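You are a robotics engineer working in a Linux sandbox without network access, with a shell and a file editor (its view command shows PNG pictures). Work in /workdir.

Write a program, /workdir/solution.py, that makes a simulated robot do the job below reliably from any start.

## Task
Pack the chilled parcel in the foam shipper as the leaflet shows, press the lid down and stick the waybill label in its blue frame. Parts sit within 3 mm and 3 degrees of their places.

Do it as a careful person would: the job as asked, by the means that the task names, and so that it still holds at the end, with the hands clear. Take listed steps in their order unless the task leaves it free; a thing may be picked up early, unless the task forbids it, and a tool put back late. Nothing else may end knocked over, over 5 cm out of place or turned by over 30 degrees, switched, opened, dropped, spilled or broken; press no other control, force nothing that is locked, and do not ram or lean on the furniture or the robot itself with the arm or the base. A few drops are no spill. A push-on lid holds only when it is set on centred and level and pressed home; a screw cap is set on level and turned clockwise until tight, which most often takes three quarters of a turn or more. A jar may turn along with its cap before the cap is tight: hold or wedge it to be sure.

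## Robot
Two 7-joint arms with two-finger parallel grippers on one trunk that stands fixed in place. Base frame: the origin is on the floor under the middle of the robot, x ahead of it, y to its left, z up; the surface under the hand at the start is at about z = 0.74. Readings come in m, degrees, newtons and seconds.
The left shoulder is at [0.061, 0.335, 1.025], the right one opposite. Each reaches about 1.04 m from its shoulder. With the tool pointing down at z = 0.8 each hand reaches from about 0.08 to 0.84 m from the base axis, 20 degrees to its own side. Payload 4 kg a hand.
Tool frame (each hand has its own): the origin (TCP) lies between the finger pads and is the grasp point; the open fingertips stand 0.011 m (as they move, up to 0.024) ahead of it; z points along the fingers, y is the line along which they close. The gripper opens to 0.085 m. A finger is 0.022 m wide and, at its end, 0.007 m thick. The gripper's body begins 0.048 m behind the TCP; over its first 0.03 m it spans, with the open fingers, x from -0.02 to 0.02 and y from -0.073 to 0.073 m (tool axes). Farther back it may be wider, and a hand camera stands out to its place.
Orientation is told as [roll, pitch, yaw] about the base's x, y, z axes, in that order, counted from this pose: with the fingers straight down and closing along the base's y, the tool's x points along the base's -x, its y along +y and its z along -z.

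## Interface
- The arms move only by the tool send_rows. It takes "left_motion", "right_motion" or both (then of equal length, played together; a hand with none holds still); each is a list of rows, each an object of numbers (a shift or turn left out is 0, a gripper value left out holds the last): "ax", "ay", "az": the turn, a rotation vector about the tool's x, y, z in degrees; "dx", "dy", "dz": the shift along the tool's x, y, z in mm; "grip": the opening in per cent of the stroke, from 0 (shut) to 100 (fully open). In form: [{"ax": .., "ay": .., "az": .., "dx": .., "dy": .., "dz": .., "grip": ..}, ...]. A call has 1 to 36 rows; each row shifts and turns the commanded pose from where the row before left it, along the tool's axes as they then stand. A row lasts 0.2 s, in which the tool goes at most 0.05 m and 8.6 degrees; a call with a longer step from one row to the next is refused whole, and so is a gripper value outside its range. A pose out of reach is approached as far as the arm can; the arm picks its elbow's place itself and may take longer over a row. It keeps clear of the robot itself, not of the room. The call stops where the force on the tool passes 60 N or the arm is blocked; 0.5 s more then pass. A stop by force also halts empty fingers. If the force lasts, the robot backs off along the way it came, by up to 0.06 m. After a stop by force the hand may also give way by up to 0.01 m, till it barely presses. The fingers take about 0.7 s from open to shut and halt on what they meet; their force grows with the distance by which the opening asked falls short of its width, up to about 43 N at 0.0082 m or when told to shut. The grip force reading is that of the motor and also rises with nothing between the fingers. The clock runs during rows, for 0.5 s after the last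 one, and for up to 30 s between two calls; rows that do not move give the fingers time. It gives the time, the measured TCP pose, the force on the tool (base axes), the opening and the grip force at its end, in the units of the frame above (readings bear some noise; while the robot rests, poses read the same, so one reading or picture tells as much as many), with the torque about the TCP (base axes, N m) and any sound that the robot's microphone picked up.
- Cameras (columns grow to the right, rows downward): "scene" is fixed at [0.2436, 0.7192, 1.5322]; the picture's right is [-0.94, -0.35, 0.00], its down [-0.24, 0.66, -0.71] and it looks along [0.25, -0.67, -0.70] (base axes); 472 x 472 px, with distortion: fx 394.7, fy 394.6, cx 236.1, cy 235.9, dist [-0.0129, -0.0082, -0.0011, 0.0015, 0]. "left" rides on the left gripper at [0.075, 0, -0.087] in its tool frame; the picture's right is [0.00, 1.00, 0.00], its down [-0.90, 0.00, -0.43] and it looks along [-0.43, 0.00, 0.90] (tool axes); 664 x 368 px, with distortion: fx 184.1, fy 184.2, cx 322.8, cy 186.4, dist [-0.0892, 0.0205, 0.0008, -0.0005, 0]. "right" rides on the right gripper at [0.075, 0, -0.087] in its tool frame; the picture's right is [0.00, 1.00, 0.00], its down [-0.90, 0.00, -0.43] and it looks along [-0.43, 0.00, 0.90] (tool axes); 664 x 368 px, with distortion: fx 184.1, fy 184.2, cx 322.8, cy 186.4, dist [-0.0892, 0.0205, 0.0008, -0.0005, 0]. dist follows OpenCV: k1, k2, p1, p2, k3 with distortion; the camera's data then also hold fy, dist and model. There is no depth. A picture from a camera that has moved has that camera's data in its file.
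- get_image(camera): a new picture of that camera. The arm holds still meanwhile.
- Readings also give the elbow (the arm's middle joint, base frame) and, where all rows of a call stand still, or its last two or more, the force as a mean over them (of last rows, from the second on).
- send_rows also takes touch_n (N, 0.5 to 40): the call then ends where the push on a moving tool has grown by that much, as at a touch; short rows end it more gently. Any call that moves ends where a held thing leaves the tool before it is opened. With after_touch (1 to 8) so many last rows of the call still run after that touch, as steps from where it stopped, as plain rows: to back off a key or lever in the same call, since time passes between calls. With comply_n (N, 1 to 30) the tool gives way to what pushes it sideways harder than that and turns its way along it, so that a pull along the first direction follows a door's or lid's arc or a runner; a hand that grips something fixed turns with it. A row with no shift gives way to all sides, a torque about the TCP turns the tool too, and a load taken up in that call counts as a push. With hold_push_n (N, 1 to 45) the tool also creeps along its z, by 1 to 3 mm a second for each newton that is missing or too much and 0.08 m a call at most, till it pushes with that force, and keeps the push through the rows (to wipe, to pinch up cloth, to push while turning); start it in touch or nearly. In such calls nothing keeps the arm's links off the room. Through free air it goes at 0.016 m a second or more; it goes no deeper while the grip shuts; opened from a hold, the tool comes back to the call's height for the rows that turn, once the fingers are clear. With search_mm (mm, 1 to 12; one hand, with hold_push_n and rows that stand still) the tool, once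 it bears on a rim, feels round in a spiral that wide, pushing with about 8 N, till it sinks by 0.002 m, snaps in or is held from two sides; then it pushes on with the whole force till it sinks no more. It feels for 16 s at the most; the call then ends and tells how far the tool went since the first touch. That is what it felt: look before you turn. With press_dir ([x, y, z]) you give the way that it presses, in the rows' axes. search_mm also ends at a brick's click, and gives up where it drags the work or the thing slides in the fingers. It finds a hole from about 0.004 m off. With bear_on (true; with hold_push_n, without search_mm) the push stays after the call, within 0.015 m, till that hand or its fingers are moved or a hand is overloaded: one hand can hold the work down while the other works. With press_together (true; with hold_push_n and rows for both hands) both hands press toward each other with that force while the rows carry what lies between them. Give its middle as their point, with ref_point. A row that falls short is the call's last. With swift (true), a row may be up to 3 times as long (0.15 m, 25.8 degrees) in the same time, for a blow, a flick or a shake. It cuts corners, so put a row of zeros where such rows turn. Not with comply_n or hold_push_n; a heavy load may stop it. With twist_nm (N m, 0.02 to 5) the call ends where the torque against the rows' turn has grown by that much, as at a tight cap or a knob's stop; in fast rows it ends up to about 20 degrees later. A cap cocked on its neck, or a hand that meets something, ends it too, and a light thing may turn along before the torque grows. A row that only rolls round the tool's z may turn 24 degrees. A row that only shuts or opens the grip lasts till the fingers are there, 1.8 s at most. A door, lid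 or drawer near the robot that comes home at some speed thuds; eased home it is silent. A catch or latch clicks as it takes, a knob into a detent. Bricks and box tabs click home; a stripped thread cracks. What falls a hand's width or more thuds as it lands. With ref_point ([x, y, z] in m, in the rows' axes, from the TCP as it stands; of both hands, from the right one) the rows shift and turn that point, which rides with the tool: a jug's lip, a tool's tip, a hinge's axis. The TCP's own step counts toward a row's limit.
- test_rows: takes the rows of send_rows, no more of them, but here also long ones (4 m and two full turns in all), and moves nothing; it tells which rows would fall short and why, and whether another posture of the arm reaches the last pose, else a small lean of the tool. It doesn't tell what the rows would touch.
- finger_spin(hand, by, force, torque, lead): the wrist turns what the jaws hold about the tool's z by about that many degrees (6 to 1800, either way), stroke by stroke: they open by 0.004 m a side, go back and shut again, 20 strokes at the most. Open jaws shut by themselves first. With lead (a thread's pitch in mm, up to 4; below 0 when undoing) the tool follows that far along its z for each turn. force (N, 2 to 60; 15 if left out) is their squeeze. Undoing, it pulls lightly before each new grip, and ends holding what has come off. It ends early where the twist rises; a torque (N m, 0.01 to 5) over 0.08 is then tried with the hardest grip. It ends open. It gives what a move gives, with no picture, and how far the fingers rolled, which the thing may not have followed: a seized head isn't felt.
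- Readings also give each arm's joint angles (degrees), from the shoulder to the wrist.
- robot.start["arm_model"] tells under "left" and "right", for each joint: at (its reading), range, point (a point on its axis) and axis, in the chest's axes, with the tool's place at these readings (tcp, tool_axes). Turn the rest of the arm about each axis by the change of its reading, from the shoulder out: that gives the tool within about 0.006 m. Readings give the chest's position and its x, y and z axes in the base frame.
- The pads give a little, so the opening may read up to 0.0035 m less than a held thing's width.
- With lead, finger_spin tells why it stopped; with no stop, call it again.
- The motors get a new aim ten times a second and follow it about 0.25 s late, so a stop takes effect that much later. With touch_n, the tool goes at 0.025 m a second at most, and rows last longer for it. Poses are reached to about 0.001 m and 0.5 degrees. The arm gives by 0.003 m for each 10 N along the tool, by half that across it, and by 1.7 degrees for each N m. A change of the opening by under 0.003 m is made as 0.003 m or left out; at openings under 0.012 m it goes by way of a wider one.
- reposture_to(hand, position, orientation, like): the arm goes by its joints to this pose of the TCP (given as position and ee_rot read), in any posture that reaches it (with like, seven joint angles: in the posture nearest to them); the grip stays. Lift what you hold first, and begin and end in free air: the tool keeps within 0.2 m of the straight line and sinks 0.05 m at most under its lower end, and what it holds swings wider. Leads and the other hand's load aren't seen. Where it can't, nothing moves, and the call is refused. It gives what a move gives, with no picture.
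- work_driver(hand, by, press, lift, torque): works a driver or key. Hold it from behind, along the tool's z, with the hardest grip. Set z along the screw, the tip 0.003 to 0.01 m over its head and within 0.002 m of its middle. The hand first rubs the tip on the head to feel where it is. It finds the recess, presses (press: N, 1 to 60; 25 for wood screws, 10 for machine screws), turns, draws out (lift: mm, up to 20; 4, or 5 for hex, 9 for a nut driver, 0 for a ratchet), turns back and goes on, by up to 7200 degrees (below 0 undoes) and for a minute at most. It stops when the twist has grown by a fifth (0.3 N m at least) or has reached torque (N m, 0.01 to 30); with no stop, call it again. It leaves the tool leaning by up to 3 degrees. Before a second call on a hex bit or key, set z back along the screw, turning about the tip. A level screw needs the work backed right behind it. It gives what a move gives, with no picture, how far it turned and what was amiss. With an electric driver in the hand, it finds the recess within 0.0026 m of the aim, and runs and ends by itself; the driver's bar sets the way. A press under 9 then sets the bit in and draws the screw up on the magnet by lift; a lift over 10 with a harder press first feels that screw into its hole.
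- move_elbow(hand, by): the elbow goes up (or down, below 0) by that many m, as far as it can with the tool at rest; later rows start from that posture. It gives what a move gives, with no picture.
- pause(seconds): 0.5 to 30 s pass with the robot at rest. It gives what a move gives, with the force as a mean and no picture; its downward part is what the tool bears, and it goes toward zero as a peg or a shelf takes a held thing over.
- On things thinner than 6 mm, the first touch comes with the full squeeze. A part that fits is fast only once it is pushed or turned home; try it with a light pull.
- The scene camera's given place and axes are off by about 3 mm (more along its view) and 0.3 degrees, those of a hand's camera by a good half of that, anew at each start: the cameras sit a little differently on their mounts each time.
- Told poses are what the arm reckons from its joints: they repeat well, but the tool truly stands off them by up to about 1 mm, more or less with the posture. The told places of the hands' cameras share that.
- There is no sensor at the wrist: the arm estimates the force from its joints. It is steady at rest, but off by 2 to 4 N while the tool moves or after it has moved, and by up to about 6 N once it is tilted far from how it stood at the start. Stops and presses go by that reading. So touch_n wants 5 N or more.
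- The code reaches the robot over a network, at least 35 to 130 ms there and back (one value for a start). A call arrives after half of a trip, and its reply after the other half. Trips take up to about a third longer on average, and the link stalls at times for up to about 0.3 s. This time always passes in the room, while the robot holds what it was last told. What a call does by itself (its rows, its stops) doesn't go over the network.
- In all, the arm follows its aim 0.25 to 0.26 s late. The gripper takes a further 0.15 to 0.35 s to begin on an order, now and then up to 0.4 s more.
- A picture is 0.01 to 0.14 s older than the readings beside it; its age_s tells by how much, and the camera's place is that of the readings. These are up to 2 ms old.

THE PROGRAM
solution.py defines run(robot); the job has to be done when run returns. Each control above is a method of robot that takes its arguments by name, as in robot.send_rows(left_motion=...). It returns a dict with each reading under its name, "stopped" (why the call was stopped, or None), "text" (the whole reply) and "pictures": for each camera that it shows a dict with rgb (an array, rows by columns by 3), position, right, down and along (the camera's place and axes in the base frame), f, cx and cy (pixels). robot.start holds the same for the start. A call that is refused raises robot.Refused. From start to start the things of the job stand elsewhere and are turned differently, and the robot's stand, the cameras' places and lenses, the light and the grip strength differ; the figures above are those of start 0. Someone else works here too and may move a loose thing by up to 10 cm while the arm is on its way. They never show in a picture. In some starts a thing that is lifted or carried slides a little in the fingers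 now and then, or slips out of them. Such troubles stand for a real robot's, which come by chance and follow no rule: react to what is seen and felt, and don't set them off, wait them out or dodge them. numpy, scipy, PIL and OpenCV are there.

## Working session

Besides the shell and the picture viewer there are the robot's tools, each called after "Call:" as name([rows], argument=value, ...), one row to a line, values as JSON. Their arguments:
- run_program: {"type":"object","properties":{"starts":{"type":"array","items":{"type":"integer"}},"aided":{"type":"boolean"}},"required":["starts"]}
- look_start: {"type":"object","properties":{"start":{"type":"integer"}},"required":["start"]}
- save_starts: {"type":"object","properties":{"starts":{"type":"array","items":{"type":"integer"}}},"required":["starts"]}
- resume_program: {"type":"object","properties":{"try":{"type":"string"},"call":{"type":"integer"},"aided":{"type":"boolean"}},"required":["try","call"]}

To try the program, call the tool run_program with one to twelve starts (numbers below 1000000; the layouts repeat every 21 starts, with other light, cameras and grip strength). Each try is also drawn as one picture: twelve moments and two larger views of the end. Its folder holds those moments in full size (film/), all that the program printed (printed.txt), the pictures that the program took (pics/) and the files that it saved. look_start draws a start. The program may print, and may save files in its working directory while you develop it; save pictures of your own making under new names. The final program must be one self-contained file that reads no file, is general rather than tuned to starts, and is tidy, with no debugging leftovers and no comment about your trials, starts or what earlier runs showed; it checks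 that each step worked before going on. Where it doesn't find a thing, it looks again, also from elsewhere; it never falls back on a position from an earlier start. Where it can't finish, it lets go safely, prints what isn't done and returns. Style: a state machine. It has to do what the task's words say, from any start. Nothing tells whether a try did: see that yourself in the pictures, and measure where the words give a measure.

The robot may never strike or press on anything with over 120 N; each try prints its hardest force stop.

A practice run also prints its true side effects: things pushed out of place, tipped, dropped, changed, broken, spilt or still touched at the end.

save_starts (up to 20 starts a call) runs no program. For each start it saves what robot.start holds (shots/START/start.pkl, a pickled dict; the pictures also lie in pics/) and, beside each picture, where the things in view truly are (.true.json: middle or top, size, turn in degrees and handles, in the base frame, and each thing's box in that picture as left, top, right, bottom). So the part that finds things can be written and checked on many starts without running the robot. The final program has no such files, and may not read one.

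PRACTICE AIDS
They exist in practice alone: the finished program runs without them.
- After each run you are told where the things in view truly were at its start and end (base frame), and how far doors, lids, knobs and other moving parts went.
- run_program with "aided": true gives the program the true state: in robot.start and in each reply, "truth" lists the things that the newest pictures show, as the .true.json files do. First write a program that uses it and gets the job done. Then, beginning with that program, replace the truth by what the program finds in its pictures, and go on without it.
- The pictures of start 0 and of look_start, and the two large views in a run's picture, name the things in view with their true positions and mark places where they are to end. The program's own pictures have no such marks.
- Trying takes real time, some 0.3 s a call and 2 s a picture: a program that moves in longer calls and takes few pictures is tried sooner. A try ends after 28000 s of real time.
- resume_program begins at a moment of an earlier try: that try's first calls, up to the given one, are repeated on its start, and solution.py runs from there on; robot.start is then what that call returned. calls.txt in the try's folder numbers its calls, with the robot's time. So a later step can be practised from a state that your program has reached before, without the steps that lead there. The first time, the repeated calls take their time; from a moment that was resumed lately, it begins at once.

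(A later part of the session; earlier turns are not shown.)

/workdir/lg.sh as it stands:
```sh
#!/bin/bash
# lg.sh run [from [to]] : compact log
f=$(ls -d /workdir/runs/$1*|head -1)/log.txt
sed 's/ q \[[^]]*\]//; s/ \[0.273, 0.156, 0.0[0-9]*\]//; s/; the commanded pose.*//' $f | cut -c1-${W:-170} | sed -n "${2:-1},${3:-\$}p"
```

```bash
cd /workdir && W=200 ./lg.sh 045_start46 | grep -n -E "==|!!|truth" | cut -c1-200 | head -220
```

```text
1:== survey #0 t0.0 
40:== take_stock #40 t46.4 
41:== choose #40 t46.4 
42:== approach #40 t46.4 long divider left pitch 12 lean 6 depth 30 cost 9
46:== take #43 t54.1 
52:== carry #48 t61.2 
56:== insert #51 t63.9 
60:== let_go #54 t72.6 
65:== inspect #57 t78.2 
69:== choose #58 t78.2 
70:== approach #58 t78.2 short divider left pitch 0 lean 0 depth 30 cost 2
74:== take #61 t80.2 
79:== carry #65 t86.3 
83:== insert #68 t90.2 
86:== let_go #70 t97.7 
91:== inspect #73 t102.9 
95:== choose #74 t102.9 
96:== approach #74 t102.9 short divider left pitch 12 lean 0 depth 30 cost 4
100:== take #77 t107.0 
106:== carry #82 t113.9 
110:== insert #85 t117.9 
115:== let_go #89 t127.6 
120:== inspect #92 t133.2 
124:== choose #93 t133.2 
125:== approach #93 t133.2 honey bottle right pitch 0 lean 0 depth 19 cost 2
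130:== take #99 t139.7 
136:== carry #104 t146.5 
145:== insert #108 t150.1 
148:== let_go #110 t157.8 
153:== inspect #113 t162.1 
157:== choose #114 t162.1 
158:== approach #114 t162.1 honey bottle right pitch 0 lean 0 depth 19 cost 0
161:== choose #117 t164.8 
162:== approach #117 t164.8 honey bottle right pitch 0 lean 0 depth 19 cost 0
165:== take #120 t166.6 
171:== carry #125 t173.1 
179:== insert #128 t176.3 
183:== let_go #131 t185.0 
188:== inspect #134 t189.3 
192:== choose #135 t189.3 
193:== approach #135 t189.3 chilli sauce bottle right pitch 0 lean 0 depth 19 cost 0
196:== take #138 t191.8 
201:== carry #142 t197.8 
208:== insert #145 t200.6 
211:== let_go #147 t208.3 
216:== inspect #150 t212.8 
220:== choose #151 t212.8 
221:== approach #151 t212.8 chilli sauce bottle right pitch 0 lean 0 depth 19 cost 1
224:== take #154 t214.9 
230:== carry #159 t221.8 
237:== insert #162 t224.2 
240:== let_go #164 t231.7 
245:== inspect #167 t235.8 
249:== choose #168 t235.8 
250:== approach #168 t235.8 chilli sauce bottle right pitch 0 lean 0 depth 19 cost 1
253:== take #171 t238.8 
260:== carry #177 t246.3 
271:== insert #181 t251.1 
275:== let_go #184 t260.2 
280:== inspect #187 t264.5 
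284:== choose #188 t264.5 
285:== approach #188 t264.5 chilli sauce bottle right pitch 12 lean 0 depth 19 cost 2
288:== take #191 t267.9 
293:== carry #195 t273.4 
302:== insert #198 t278.2 
306:== let_go #201 t287.9 
311:== inspect #204 t292.0 
315:== choose #205 t292.0 
316:== approach #205 t292.0 ice brick left pitch 0 lean 0 depth 18 cost 11
322:== take #212 t300.0 
327:== carry #216 t305.4 
329:!! setback the left arm was stopped on its way
330:== recover #218 t306.9 
333:== retry #220 t308.8 
334:== seek #220 t308.8 
336:     truth ice brick [0.424, 0.267, 0.749] yaw 24.0 tilt 90 [0.74, 0.759] [0.019, 0.055, 0.068]
337:     truth ice brick [0.564, 0.443, 0.774] yaw -126.0 tilt 0 [0.74, 0.808] [0.019, 0.055, 0.068]
338:     truth ice brick [0.451, 0.461, 0.774] yaw 117.0 tilt 0 [0.74, 0.808] [0.019, 0.055, 0.068]
339:     truth ice brick [0.699, 0.431, 0.774] yaw 29.0 tilt 0 [0.74, 0.808] [0.019, 0.055, 0.068]
342:     truth ice brick [0.424, 0.267, 0.749] yaw 24.0 tilt 90 [0.74, 0.759] [0.019, 0.055, 0.068]
343:     truth ice brick [0.564, 0.443, 0.774] yaw -126.0 tilt 0 [0.74, 0.808] [0.019, 0.055, 0.068]
344:     truth ice brick [0.451, 0.461, 0.774] yaw 117.0 tilt 0 [0.74, 0.808] [0.019, 0.055, 0.068]
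345:     truth ice brick [0.699, 0.431, 0.774] yaw 29.0 tilt 0 [0.74, 0.808] [0.019, 0.055, 0.068]
347:== choose #226 t314.0 
348:== approach #226 t314.0 ice brick left pitch 0 lean 0 depth 18 cost 9
351:== take #229 t316.7 
356:== carry #233 t322.4 
359:!! setback reposture_to was refused: it found no way there; nothing moved
360:== recover #235 t324.2 
363:== retry #237 t326.2 
364:== carry #237 t326.2 
367:!! setback reposture_to was refused: it found no way there; nothing moved
368:== recover #239 t327.4 
371:== retry #241 t329.4 
372:== carry #241 t329.4 
375:!! setback reposture_to was refused: it found no way there; nothing moved
376:== recover #243 t330.6 
379:== retry #245 t332.6 
380:== carry #245 t332.6 
383:!! setback reposture_to was refused: it found no way there; nothing moved
384:== recover #247 t333.8 
387:== retry #249 t335.8 
388:== carry #249 t335.8 
391:!! setback reposture_to was refused: it found no way there; nothing moved
392:== recover #251 t337.0 
395:== retry #253 t339.0 
396:== carry #253 t339.0 
399:!! setback reposture_to was refused: it found no way there; nothing moved
400:== recover #255 t342.0 
403:== retry #257 t343.9 
404:== carry #257 t343.9 
407:!! setback reposture_to was refused: it found no way there; nothing moved
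408:== recover #259 t344.8 
411:== retry #261 t346.8 
412:== carry #261 t346.8 
420:== insert #264 t349.1 
425:== let_go #268 t358.1 
430:== choose #271 t362.8 
431:== approach #271 t362.8 ice brick left pitch 0 lean 0 depth 18 cost 9
434:== take #274 t364.5 
439:== carry #278 t370.2 
442:!! setback reposture_to was refused: it found no way there; nothing moved
443:== recover #280 t372.0 
446:== retry #282 t374.0 
447:== carry #282 t374.0 
450:!! setback reposture_to was refused: it found no way there; nothing moved
451:== recover #284 t375.2 
454:== retry #286 t377.2 
455:== carry #286 t377.2 
458:!! setback reposture_to was refused: it found no way there; nothing moved
459:== recover #288 t378.4 
462:== retry #290 t380.4 
463:== carry #290 t380.4 
466:!! setback reposture_to was refused: it found no way there; nothing moved
467:== recover #292 t381.6 
470:== retry #294 t383.6 
471:== carry #294 t383.6 
474:!! setback reposture_to was refused: it found no way there; nothing moved
475:== recover #296 t384.8 
478:== retry #298 t386.8 
479:== carry #298 t386.8 
482:!! setback reposture_to was refused: it found no way there; nothing moved
483:== recover #300 t389.0 
486:== retry #302 t391.0 
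487:== carry #302 t391.0 
490:!! setback reposture_to was refused: it found no way there; nothing moved
491:== recover #304 t391.8 
494:== retry #306 t393.8 
495:== carry #306 t393.8 
503:== insert #309 t396.1 
507:== let_go #312 t404.2 
512:== choose #315 t408.9 
513:== approach #315 t408.9 ice brick left pitch 0 lean 0 depth 18 cost 9
516:== take #318 t410.2 
521:== carry #322 t415.6 
526:!! setback the ice brick has slipped out
527:== recover #326 t425.9 
530:== retry #328 t427.8 
531:== let_go #328 t427.8 
536:== inspect #331 t432.7 
555:!! setback the ice brick isn't in its place
556:== recover #344 t443.9 
559:== seek #346 t445.9 
561:     truth ice brick [0.424, 0.267, 0.749] yaw 24.0 tilt 90 [0.74, 0.759] [0.019, 0.055, 0.068]
562:     truth ice brick [0.393, 0.457, 0.749] yaw -117.0 tilt 90 [0.74, 0.759] [0.019, 0.055, 0.068]
563:     truth ice brick [0.699, 0.431, 0.774] yaw 29.0 tilt 0 [0.74, 0.808] [0.019, 0.055, 0.068]
566:     truth ice brick [0.424, 0.267, 0.749] yaw 24.0 tilt 90 [0.74, 0.759] [0.019, 0.055, 0.068]
567:     truth ice brick [0.411, 0.52, 0.749] yaw -86.0 tilt 90 [0.74, 0.759] [0.019, 0.055, 0.068]
568:     truth ice brick [0.393, 0.457, 0.749] yaw -117.0 tilt 90 [0.74, 0.759] [0.019, 0.055, 0.068]
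569:     truth ice brick [0.699, 0.431, 0.774] yaw 29.0 tilt 0 [0.74, 0.808] [0.019, 0.055, 0.068]
572:== choose #352 t452.6 
573:== approach #352 t452.6 ice brick left pitch 0 lean 0 depth 18 cost 10
576:== take #355 t456.5 
581:== carry #359 t462.1 
590:== insert #362 t466.2 
593:== let_go #364 t473.9 
598:== inspect #367 t478.7 
602:== choose #368 t478.7 
603:== approach #368 t478.7 ice brick left pitch 0 lean 0 depth 18 cost 9
606:!! setback the ice brick isn't where it was
607:== recover #371 t482.5 
610:== seek #373 t484.8 
612:     truth ice brick [0.424, 0.267, 0.749] yaw 24.0 tilt 90 [0.74, 0.759] [0.019, 0.055, 0.068]
613:     truth ice brick [0.411, 0.52, 0.749] yaw -86.0 tilt 90 [0.74, 0.759] [0.019, 0.055, 0.068]
614:     truth ice brick [0.393, 0.457, 0.749] yaw -117.0 tilt 90 [0.74, 0.759] [0.019, 0.055, 0.068]
615:     truth ice brick [0.589, -0.075, 0.789] yaw 90.0 tilt 0 [0.755, 0.823] [0.019, 0.055, 0.068]
618:     truth ice brick [0.424, 0.267, 0.749] yaw 24.0 tilt 90 [0.74, 0.759] [0.019, 0.055, 0.068]
619:     truth ice brick [0.411, 0.52, 0.749] yaw -86.0 tilt 90 [0.74, 0.759] [0.019, 0.055, 0.068]
620:     truth ice brick [0.393, 0.457, 0.749] yaw -117.0 tilt 90 [0.74, 0.759] [0.019, 0.055, 0.068]
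621:     truth ice brick [0.589, -0.075, 0.789] yaw 90.0 tilt 0 [0.755, 0.823] [0.019, 0.055, 0.068]
623:== choose #379 t491.0 
624:== survey #379 t491.0 
639:== take_stock #400 t511.8 
640:== choose #400 t511.8 
641:== survey #400 t511.8 
660:== take_stock #425 t546.8 
661:== choose #425 t546.8 
662:== survey #425 t546.8 
677:== take_stock #447 t573.8 
678:== choose #447 t573.8 
679:== survey #447 t573.8 
694:== take_stock #469 t599.3 
695:== choose #469 t599.3 
696:== finish #469 t599.3 
698:== end t604.4
```

```bash
cd /workdir && sed -n 316,440p runs/045_start46/log.txt | cut -c1-330
```

```text
== approach #205 t292.0 ice brick left pitch 0 lean 0 depth 18 cost 11
  #207 t295.6 send_ r n14 [0.4222, -0.4496, 1.0233] F [0.8, 0.1, 0.0] w 0.0848 0.1 q [-38, 13, -24, 97, 6, 71, 12] 
  #208 t296.6 send_ r n2 [0.4205, -0.45, 1.0195] F [2.0, 0.3, 0.4] w 0.0848 0.0 q [-38, 13, -24, 98, 6, 70, 12] 
  #210 t299.0 send_ l n9 [0.4151, 0.1967, 0.8501] F [-1.0, -0.1, 1.2] w 0.0365 0.1 q [25, 26, 7, 115, -5, 39, -35] 
  #211 t300.0 send_ l n2 [0.4176, 0.199, 0.8509] F [-0.8, -0.5, 0.2] w 0.0365 0.0 q [25, 26, 7, 115, -5, 40, -35] 
  #212 pic left | true-believed base [-0.3, -0.9, 0.0] yaw 0.3 tilt 0 | shipper [-0.8, 0.2] -0.4
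== take #212 t300.0 
  #213 t301.1 send_ l n2 [0.4183, 0.1985, 0.838] F [-1.7, -0.5, 1.8] w 0.0365 0.2 q [25, 27, 7, 116, -5, 37, -35] 
  #214 t302.9 send_ l n6 [0.4183, 0.1987, 0.814] F [-1.6, 0.7, 0.8] w 0.0365 0.1 q [24, 30, 6, 117, -6, 33, -34] 
  #215 t304.1 send_ l n1 [0.4183, 0.1987, 0.8141] F [-1.5, 0.7, 1.0] w 0.0192 22.0 q [24, 30, 6, 117, -6, 33, -34] 
  #216 t305.4 send_ l n4 [0.4184, 0.1986, 0.8343] F [-0.6, -0.5, -1.4] w 0.0192 21.8 q [25, 28, 6, 116, -5, 37, -35] 
== carry #216 t305.4 
  #218 t306.9 send_ l n12 [0.4257, 0.1871, 0.9299] F [-1.2, 0.3, 0.1] w 0.0 17.8 q [27, 19, 7, 107, -3, 54, -38] stopped in row 5 (left hand): the held thing left the tool; the commanded pose is now the measured one
!! setback the left arm was stopped on its way
== recover #218 t306.9 
  #219 t307.9 send_ l n2 [0.4259, 0.187, 0.93] F [-1.0, 0.0, 0.0] w 0.0 17.8 q [27, 19, 7, 107, -3, 54, -37] 
  #220 t308.8 send_ r n2 [0.4203, -0.4499, 1.0196] F [1.5, 1.2, -0.4] w 0.0848 0.1 q [-38, 13, -24, 98, 6, 70, 12] 
== retry #220 t308.8 
== seek #220 t308.8 
  #222 t310.6 send_ l n5 [0.3157, 0.1383, 0.9998] F [-0.6, 0.4, 1.1] w 0.0853 0.2 q [54, 1, -2, 118, 24, 59, -92] 
     truth ice brick [0.424, 0.267, 0.749] yaw 24.0 tilt 90 [0.74, 0.759] [0.019, 0.055, 0.068]
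     truth ice brick [0.564, 0.443, 0.774] yaw -126.0 tilt 0 [0.74, 0.808] [0.019, 0.055, 0.068]
     truth ice brick [0.451, 0.461, 0.774] yaw 117.0 tilt 0 [0.74, 0.808] [0.019, 0.055, 0.068]
     truth ice brick [0.699, 0.431, 0.774] yaw 29.0 tilt 0 [0.74, 0.808] [0.019, 0.055, 0.068]
  #223 pic left | true-believed base [-1.7, 80.4, -25.0] yaw -85.6 tilt 90 | shipper [-0.8, 0.2] -0.4
  #225 t314.0 send_ l n13 [0.3777, 0.2965, 1.0003] F [-1.0, -1.4, -0.2] w 0.0853 0.1 q [98, -42, 70, 120, 31, 62, 27] 
     truth ice brick [0.424, 0.267, 0.749] yaw 24.0 tilt 90 [0.74, 0.759] [0.019, 0.055, 0.068]
     truth ice brick [0.564, 0.443, 0.774] yaw -126.0 tilt 0 [0.74, 0.808] [0.019, 0.055, 0.068]
     truth ice brick [0.451, 0.461, 0.774] yaw 117.0 tilt 0 [0.74, 0.808] [0.019, 0.055, 0.068]
     truth ice brick [0.699, 0.431, 0.774] yaw 29.0 tilt 0 [0.74, 0.808] [0.019, 0.055, 0.068]
  #226 pic left | true-believed base [-1.7, 80.4, -25.0] yaw -85.6 tilt 90 | shipper [-0.8, 0.2] -0.4
== choose #226 t314.0 
== approach #226 t314.0 ice brick left pitch 0 lean 0 depth 18 cost 9
  #228 t316.7 send_ l n9 [0.564, 0.4431, 0.8501] F [0.0, -0.1, 0.1] w 0.0356 0.0 q [133, -54, 119, 90, 50, 67, 12] 
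  #229 pic left | true-believed base [-0.4, -0.3, 0.0] yaw 0.7 tilt 0 | shipper [-0.8, 0.2] -0.4
== take #229 t316.7 
  #230 t317.9 send_ l n2 [0.5644, 0.4432, 0.8373] F [-1.4, -0.3, 1.2] w 0.0356 0.1 q [133, -55, 120, 90, 51, 66, 11] 
  #231 t319.6 send_ l n6 [0.564, 0.4434, 0.814] F [-2.4, 0.3, 0.4] w 0.0356 0.1 q [134, -57, 121, 92, 53, 63, 9] 
  #232 t321.0 send_ l n1 [0.5641, 0.4434, 0.8141] F [-2.1, 0.2, 0.7] w 0.0189 22.1 q [134, -57, 121, 92, 53, 63, 9] 
  #233 t322.4 send_ l n4 [0.5646, 0.4437, 0.8337] F [-1.1, -0.5, 0.1] w 0.0189 21.0 q [133, -55, 120, 91, 52, 66, 10] 
== carry #233 t322.4 
  #234 test left hand would fall short: row 13, 14, 15, 16 (row 13: joint 1 at its end (1 is at the shoulder); short by 0.014 m and 1.0 degrees; another posture of the arm reaches the last pose)
  #235 t324.2 send_ l n6 [0.5643, 0.4435, 0.9791] F [-0.4, -0.5, -0.3] w 0.0189 21.8 q [132, -46, 112, 78, 42, 83, 18] 
!! setback reposture_to was refused: it found no way there; nothing moved
== recover #235 t324.2 
  #236 t325.2 send_ l n2 [0.5641, 0.4436, 0.9787] F [-0.4, -0.5, -0.3] w 0.0189 21.5 q [132, -46, 112, 79, 42, 83, 18] 
  #237 t326.2 send_ r n2 [0.4203, -0.4499, 1.0197] F [0.9, -0.3, -0.8] w 0.0848 0.1 q [-38, 13, -24, 98, 6, 70, 12] 
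== retry #237 t326.2 
== carry #237 t326.2 
  #238 test left hand would fall short: row 9, 10, 11, 12 (row 9: joint 1 at its end (1 is at the shoulder); short by 0.017 m and 1.0 degrees; another posture of the arm reaches the last pose)
  #239 t327.4 send_ l n3 [0.5642, 0.4434, 1.0288] F [-0.6, 0.6, -0.5] w 0.0189 21.9 q [132, -43, 110, 72, 40, 90, 20] 
!! setback reposture_to was refused: it found no way there; nothing moved
== recover #239 t327.4 
  #240 t328.4 send_ l n2 [0.5642, 0.4434, 1.0287] F [-0.7, 0.5, -0.6] w 0.0189 21.4 q [132, -43, 110, 72, 40, 90, 20] 
  #241 t329.4 send_ r n2 [0.4203, -0.4499, 1.0196] F [1.0, -0.2, -0.9] w 0.0848 0.0 q [-38, 13, -24, 98, 6, 70, 12] 
== retry #241 t329.4 
== carry #241 t329.4 
  #242 test left hand would fall short: row 9, 10, 11, 12 (row 9: joint 1 at its end (1 is at the shoulder); short by 0.02 m and 1.0 degrees; another posture of the arm reaches the last pose)
  #243 t330.6 send_ l n3 [0.5641, 0.4435, 1.0794] F [-0.7, 0.9, -0.7] w 0.0189 21.9 q [134, -41, 110, 64, 39, 97, 23] 
!! setback reposture_to was refused: it found no way there; nothing moved
== recover #243 t330.6 
  #244 t331.6 send_ l n2 [0.564, 0.4436, 1.079] F [-0.6, 0.8, -0.7] w 0.0189 21.3 q [134, -41, 110, 64, 39, 97, 23] 
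  #245 t332.6 send_ r n2 [0.4203, -0.4499, 1.0197] F [1.0, -0.2, -0.9] w 0.0848 0.1 q [-38, 13, -24, 98, 6, 70, 12] 
== retry #245 t332.6 
== carry #245 t332.6 
  #246 test left hand would fall short: row 9, 10, 11, 12 (row 9: joint 1 at its end (1 is at the shoulder); short by 0.024 m and 1.0 degrees; another posture of the arm reaches the last pose)
  #247 t333.8 send_ l n3 [0.5643, 0.4429, 1.1289] F [0.3, -0.6, -0.3] w 0.0189 21.7 q [138, -40, 110, 54, 39, 106, 26] 
!! setback reposture_to was refused: it found no way there; nothing moved
== recover #247 t333.8 
  #248 t334.8 send_ l n2 [0.5643, 0.443, 1.1289] F [0.3, -0.6, -0.3] w 0.0189 22.4 q [138, -40, 110, 54, 39, 106, 26] 
  #249 t335.8 send_ r n2 [0.4203, -0.4499, 1.0196] F [1.0, -0.1, -0.9] w 0.0848 0.0 q [-38, 13, -24, 98, 6, 70, 12] 
== retry #249 t335.8 
== carry #249 t335.8 
  #250 test left hand would fall short: row 10, 11, 12, 13 (row 10: joint 1 at its end (1 is at the shoulder); short by 0.04 m and 2.0 degrees; another posture of the arm reaches the last pose)
  #251 t337.0 send_ l n3 [0.564, 0.4431, 1.1783] F [-1.4, -0.1, -1.0] w 0.0189 21.3 q [144, -40, 111, 40, 42, 116, 30] 
!! setback reposture_to was refused: it found no way there; nothing moved
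== recover #251 t337.0 
  #252 t338.1 send_ l n2 [0.5639, 0.4432, 1.1784] F [-1.5, -0.1, -1.0] w 0.0189 22.1 q [144, -40, 111, 41, 42, 116, 30] 
  #253 t339.0 send_ r n2 [0.4203, -0.4499, 1.0196] F [1.1, -0.4, -0.8] w 0.0848 0.0 q [-38, 13, -24, 98, 6, 70, 12] 
== retry #253 t339.0 
== carry #253 t339.0 
  #254 test left hand would fall short: row 10, 11, 12, 13 (row 10: joint 1 at its end (1 is at the shoulder); short by 0.046 m and 2.0 degrees; another posture of the arm reaches the last pose)
  #255 t342.0 send_ l n3 [0.5618, 0.4429, 1.2144] F [-2.3, 0.1, -0.9] w 0.0189 21.3 q [161, -34, 165, 28, 10, 118, 48] left hand out of reach, approached as far as the arm can: row 2 (row 2: joint 6 at its end (1 is at the shoulder); short by 0.015 m and 1.0 degrees)
!! setback reposture_to was refused: it found no way there; nothing moved
== recover #255 t342.0 
  #256 t343.0 send_ l n2 [0.5618, 0.4429, 1.2145] F [-2.3, 0.1, -0.8] w 0.0189 22.1 q [161, -34, 165, 28, 10, 118, 48] 
  #257 t343.9 send_ r n2 [0.4203, -0.4499, 1.0196] F [1.2, -0.7, -1.0] w 0.0848 0.0 q [-38, 13, -24, 98, 6, 70, 12] 
== retry #257 t343.9 
== carry #257 t343.9 
  #258 test left hand would fall short: row 9, 10, 11, 12, 13 (row 9: joint 1 at its end (1 is at the shoulder); short by 0.007 m and 0.0 degrees; another posture of the arm reaches the last pose)
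  #259 t344.8 send_ l n4 [0.5553, 0.4419, 1.2225] F [0.3, -0.2, -1.8] w 0.0189 22.2 q [160, -33, 165, 29, 9, 118, 48] left hand out of reach, approached as far as the arm can: row 1 (row 1: joint 6 at its end (1 is at the shoulder); short by 0.009 m and 1.0 degrees)
!! setback reposture_to was refused: it found no way there; nothing moved
== recover #259 t344.8 
  #260 t345.8 send_ l n2 [0.5552, 0.4418, 1.2235] F [-0.2, 0.0, -1.1] w 0.0189 21.9 q [160, -33, 165, 29, 9, 118, 48] 
  #261 t346.8 send_ r n2 [0.4203, -0.4498, 1.0196] F [1.5, 0.3, -0.3] w 0.0848 0.1 q [-38, 13, -24, 98, 6, 70, 12] 
== retry #261 t346.8 
== carry #261 t346.8 
  #263 t349.1 send_ l n8 [0.5644, 0.4429, 0.93] F [-0.1, 0.4, 0.1] w 0.0189 22.0 q [144, -38, 144, 83, 23, 67, 32] 
  #264 pic left | true-believed tool [-0.3, 0.3, 3.9] yaw -0.2 tilt 0 | shipper [-0.8, 0.2] -0.4
     fit[note_slide] share 0.98 n84 shift [0.0, -0.6, 3.9] turn 0.0
     fit[note_slide] share 0.98 n84 shift [0.0, -0.6, 4.0] turn 0.0
     fit[note_slide] share 0.98 n84 shift [-0.0, -0.6, 4.0] turn 0.0
     fit[note_slide] share 0.98 n84 shift [-0.0, -0.6, 4.1] turn 0.0
     fit[note_slide] share 0.98 n84 shift [0.0, -0.6, 3.9] turn 0.0
== insert #264 t349.1 
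  #265 t354.3 send_ l n23 [0.565, 0.4429, 0.8244] F [-0.1, 0.2, 0.7] w 0.0189 21.8 q [146, -46, 148, 90, 29, 52, 28] 
  #266 t355.3 send_ l n2 [0.565, 0.443, 0.8234] F [0.1, 0.4, 0.8] w 0.0189 21.9 q [146, -46, 148, 90, 29, 52, 28] 
  #267 t356.3 send_ l n2 [0.5644, 0.4441, 0.8232] F [-0.6, -0.1, 0.7] w 0.0189 21.9 q [146, -46, 148, 90, 29, 52, 28] 
  #268 t358.1 send_ l n9 [0.5647, 0.444, 0.8184] F [-0.9, 0.5, 2.1] w 0.0189 22.0 q [146, -46, 148, 91, 29, 52, 27] stopped in row 6 (left hand): the force on the tool changed by as much as was asked; the commanded pose now lies on the row's line, as far along as the tool got
== let_go #268 t358.1 
     LETGO [0.1, -0.1, 0.4]
  #269 t359.2 send_ l n1 [0.5647, 0.444, 0.8183] F [-0.8, 0.5, 2.0] w 0.0265 0.1 q [146, -46, 148, 91, 29, 52, 27] 
  #270 t361.0 send_ l n6 [0.564, 0.4449, 0.895] F [-0.7, -1.0, -0.4] w 0.0265 0.1 q [143, -40, 144, 86, 26, 62, 30] 
  #271 t362.8 send_ l n1 [0.564, 0.4448, 0.8948] F [-0.6, -1.0, -0.3] w 0.0848 0.0 q [143, -40, 144, 86, 26, 62, 30] 
== choose #271 t362.8 
== approach #271 t362.8 ice brick left pitch 0 lean 0 depth 18 cost 9
  #273 t364.5 send_ l n3 [0.5646, 0.444, 0.8499] F [0.0, 0.2, 0.8] w 0.0359 0.0 q [144, -44, 146, 88, 28, 57, 29] 
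  #274 pic left | true-believed base [0.6, 0.1, 0.0] yaw -0.1 tilt 0 | shipper [-0.8, 0.2] -0.4
== take #274 t364.5 
  #275 t365.7 send_ l n2 [0.5652, 0.445, 0.8365] F [0.0, 0.8, 0.7] w 0.0359 0.2 q [144, -45, 146, 89, 28, 55, 29] 
  #276 t367.5 send_ l n6 [0.5655, 0.4448, 0.8131] F [-1.3, 0.0, 2.2] w 0.0359 0.1 q [145, -47, 146, 90, 30, 52, 27] 
  #277 t368.8 send_ l n1 [0.5655, 0.4448, 0.8132] F [-1.2, 0.0, 2.1] w 0.0192 22.1 q [145, -47, 147, 90, 30, 52, 27] 
  #278 t370.2 send_ l n4 [0.5651, 0.4448, 0.8334] F [-1.6, 0.2, -0.2] w 0.0192 22.0 q [145, -45, 146, 89, 28, 55, 29] 
== carry #278 t370.2 
  #279 test left hand would fall short: row 13, 14, 15, 16 (row 13: joint 1 at its end (1 is at the shoulder); short by 0.011 m and 1.0 degrees; another posture of the arm reaches the last pose)
```

View /workdir/runs/045_start46/film.png

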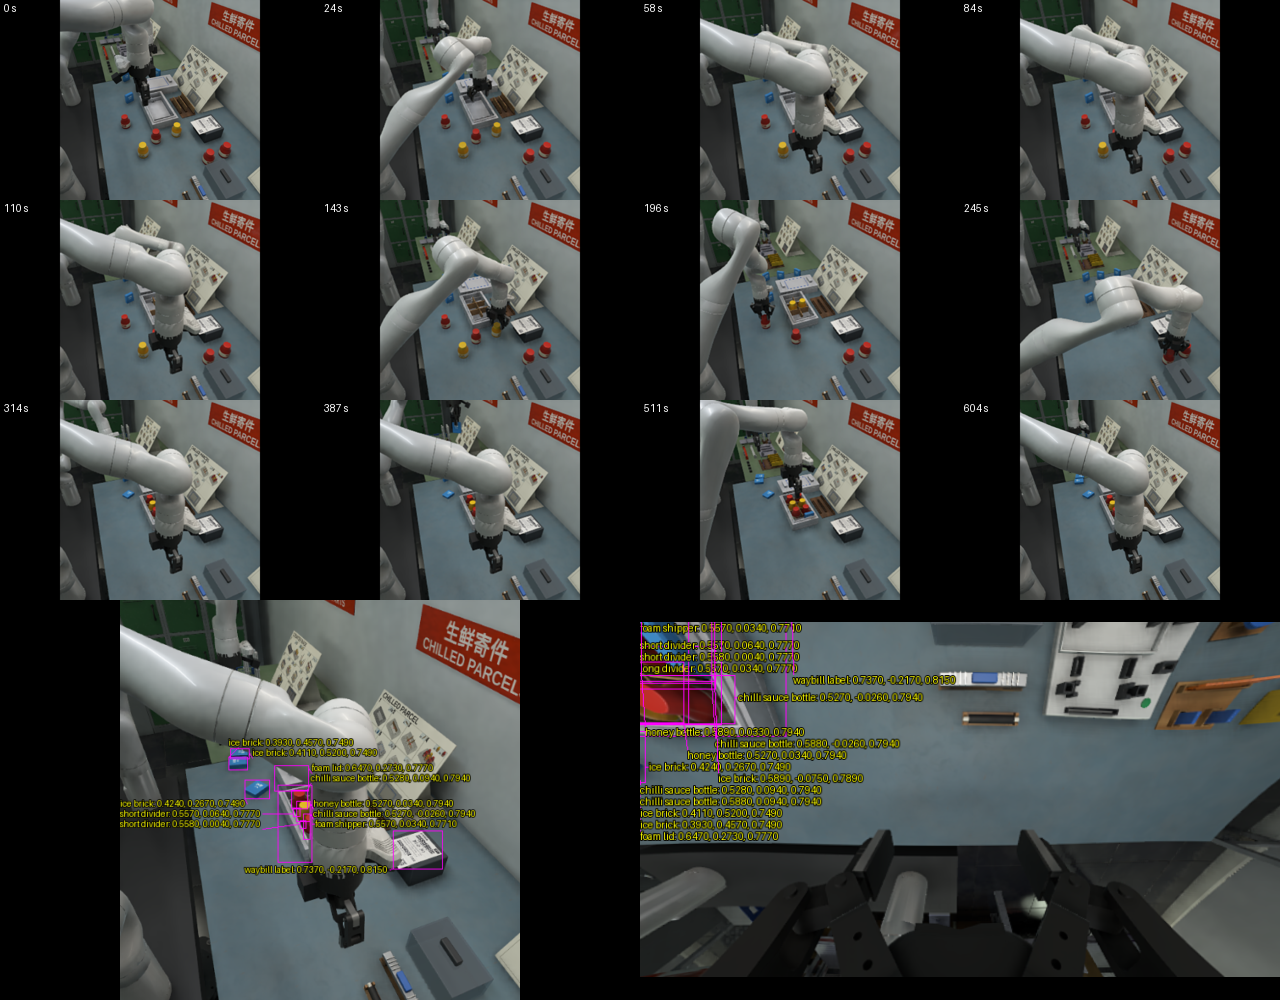

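```bash
cd /workdir && grep -l "left the tool\|slipped out" runs/0[2-4]*/log.txt | while read f; do echo "## $f"; awk '/^== approach/{a=$0} /left the tool|slipped out/{print "   " a; print "   " substr($0,1,150)}' $f | cut -c1-150; done; cat dev/ev5.py | head -40
```

```text
## runs/025_start22/log.txt
   == approach #73 t105.7 short divider left pitch 12 lean 0 depth 30 cost 4
     #82 t116.8 send_ l n10 [0.7148, 0.0593, 0.894] F [-0.3, 0.5, -1.8] w 0.0 24.5 q [12, 64, -23, 31, 9, 82, 67] stopped in row 4 (left hand): the he
   == approach #130 t178.7 honey bottle right pitch 0 lean 0 depth 19 cost 2
     #142 t194.3 send_ r n4 [0.6579, -0.1175, 0.8428] F [-0.9, -3.2, 0.3] w 0.0 19.7 q [12, 56, -19, 57, 17, 70, -2] stopped in row 4 (right hand): th
   == approach #130 t178.7 honey bottle right pitch 0 lean 0 depth 19 cost 2
   !! setback the honey bottle has slipped out
## runs/032_start27/log.txt
   == approach #581 t749.4 lid left pitch 19 lean 0 depth 17 cost 3
     #631 t809.8 send_ r n13 [0.7069, -0.3715, 0.8444] F [-0.3, 0.0, 6.7] w 0.0 31.7 q [-53, 87, -65, 120, 4, -58, -16] stopped in row 6 (right hand):
## runs/041_start22/log.txt
   == approach #92 t133.9 honey bottle right pitch 0 lean 0 depth 19 cost 2
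     #104 t149.5 send_ r n12 [0.6338, -0.1095, 0.9384] F [0.2, -2.7, 1.6] w 0.0208 2.2 q [8, 50, -33, 55, 25, 80, 7] heard: thud stopped in row 5 (rig
## runs/043_start22/log.txt
   == approach #93 t135.5 honey bottle right pitch 0 lean 0 depth 19 cost 2
     #104 t151.4 send_ r n12 [0.4402, -0.0497, 0.9399] F [0.0, -1.5, 1.0] w 0.0245 0.8 q [7, 36, -48, 90, 28, 67, 28] stopped in row 12 (right hand): 
## runs/045_start42/log.txt
   == approach #41 t51.6 long divider right pitch 12 lean 6 depth 30 cost 9
     #67 t95.1 send_ l n22 [0.5933, 0.2467, 0.9562] F [1.1, 1.1, -0.1] w 0.0852 0.1 q [-18, 35, -6, 92, -46, 61, 114] stopped in row 7 (right hand): t
## runs/045_start44/log.txt
   == approach #178 t267.5 chilli sauce bottle right pitch 0 lean 0 depth 19 cost 1
     #187 t279.0 send_ r n14 [0.5926, -0.2763, 0.9376] F [1.0, -0.5, 1.0] w 0.0 32.3 q [-2, 36, -13, 77, 8, 68, -13] stopped in row 5 (right hand): th
   == approach #211 t313.4 ice brick right pitch 0 lean 0 depth 18 cost 11
     #221 t324.8 send_ r n13 [0.409, 0.1283, 0.9286] F [0.7, 1.0, 0.6] w 0.0 34.9 q [41, 44, -24, 67, 17, 73, -33] stopped in row 6 (right hand): the 
## runs/045_start46/log.txt
   == approach #205 t292.0 ice brick left pitch 0 lean 0 depth 18 cost 11
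     #218 t306.9 send_ l n12 [0.4257, 0.1871, 0.9299] F [-1.2, 0.3, 0.1] w 0.0 17.8 q [27, 19, 7, 107, -3, 54, -38] stopped in row 5 (left hand): the 
   == approach #315 t408.9 ice brick left pitch 0 lean 0 depth 18 cost 9
     #324 t417.3 send_ l n6 [0.5657, 0.4457, 0.9794] F [-0.4, 0.2, -0.6] w 0.0 16.0 q [142, -36, 141, 77, 22, 75, 34] heard: thud stopped in row 6 (le
   == approach #315 t408.9 ice brick left pitch 0 lean 0 depth 18 cost 9
   !! setback the ice brick has slipped out
## runs/045_start52/log.txt
   == approach #40 t48.5 long divider right pitch 12 lean 3 depth 30 cost 9
     #51 t69.0 send_ r n16 [0.7518, -0.0723, 0.894] F [-0.1, -1.5, 0.0] w 0.0 20.8 q [10, 72, -50, 19, 38, 88, 65] stopped in row 5 (right hand): the 
import sys,glob,re,numpy as np
R={}
for d in sum([sorted(glob.glob('/workdir/runs/%s*'%r)) for r in sys.argv[1:]],[]):
    L=open(d+'/log.txt').read().split('\n'); what=st=''
    for l in L:
        m=re.match(r'== (\w+) #\d+ t\S+ ?(.*)',l)
        if m:
            st=m[1]
            if st=='approach': what=m[2].split(' left')[0].split(' right')[0][:9]
        m=re.search(r'true-believed (\w+) (\[.*?\]) yaw (\S+) tilt (\d+)',l)
        if m:
            v=eval(m[2])
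            if np.abs(v[:2]).max()<4 and abs(v[2])<4: R.setdefault((what,st,m[1]),[]).append(v+[float(m[3])])
        m=re.search(r'shipper (\[.*?\]) (\S+)$',l)
        if m and np.abs(eval(m[1])).max()<4: R.setdefault(('shipper',st,''),[]).append(eval(m[1])+[0,float(m[2])])
        m=re.search(r'LETGO (\[.*?\])',l)
        if m: R.setdefault((what,'letgo',''),[]).append(eval(m[1])+[0])
for k,v in sorted(R.items()):
    v=np.array(v); print(k,len(v),'mean',np.round(v.mean(0),1),'sd',np.round(v.std(0),2))
```

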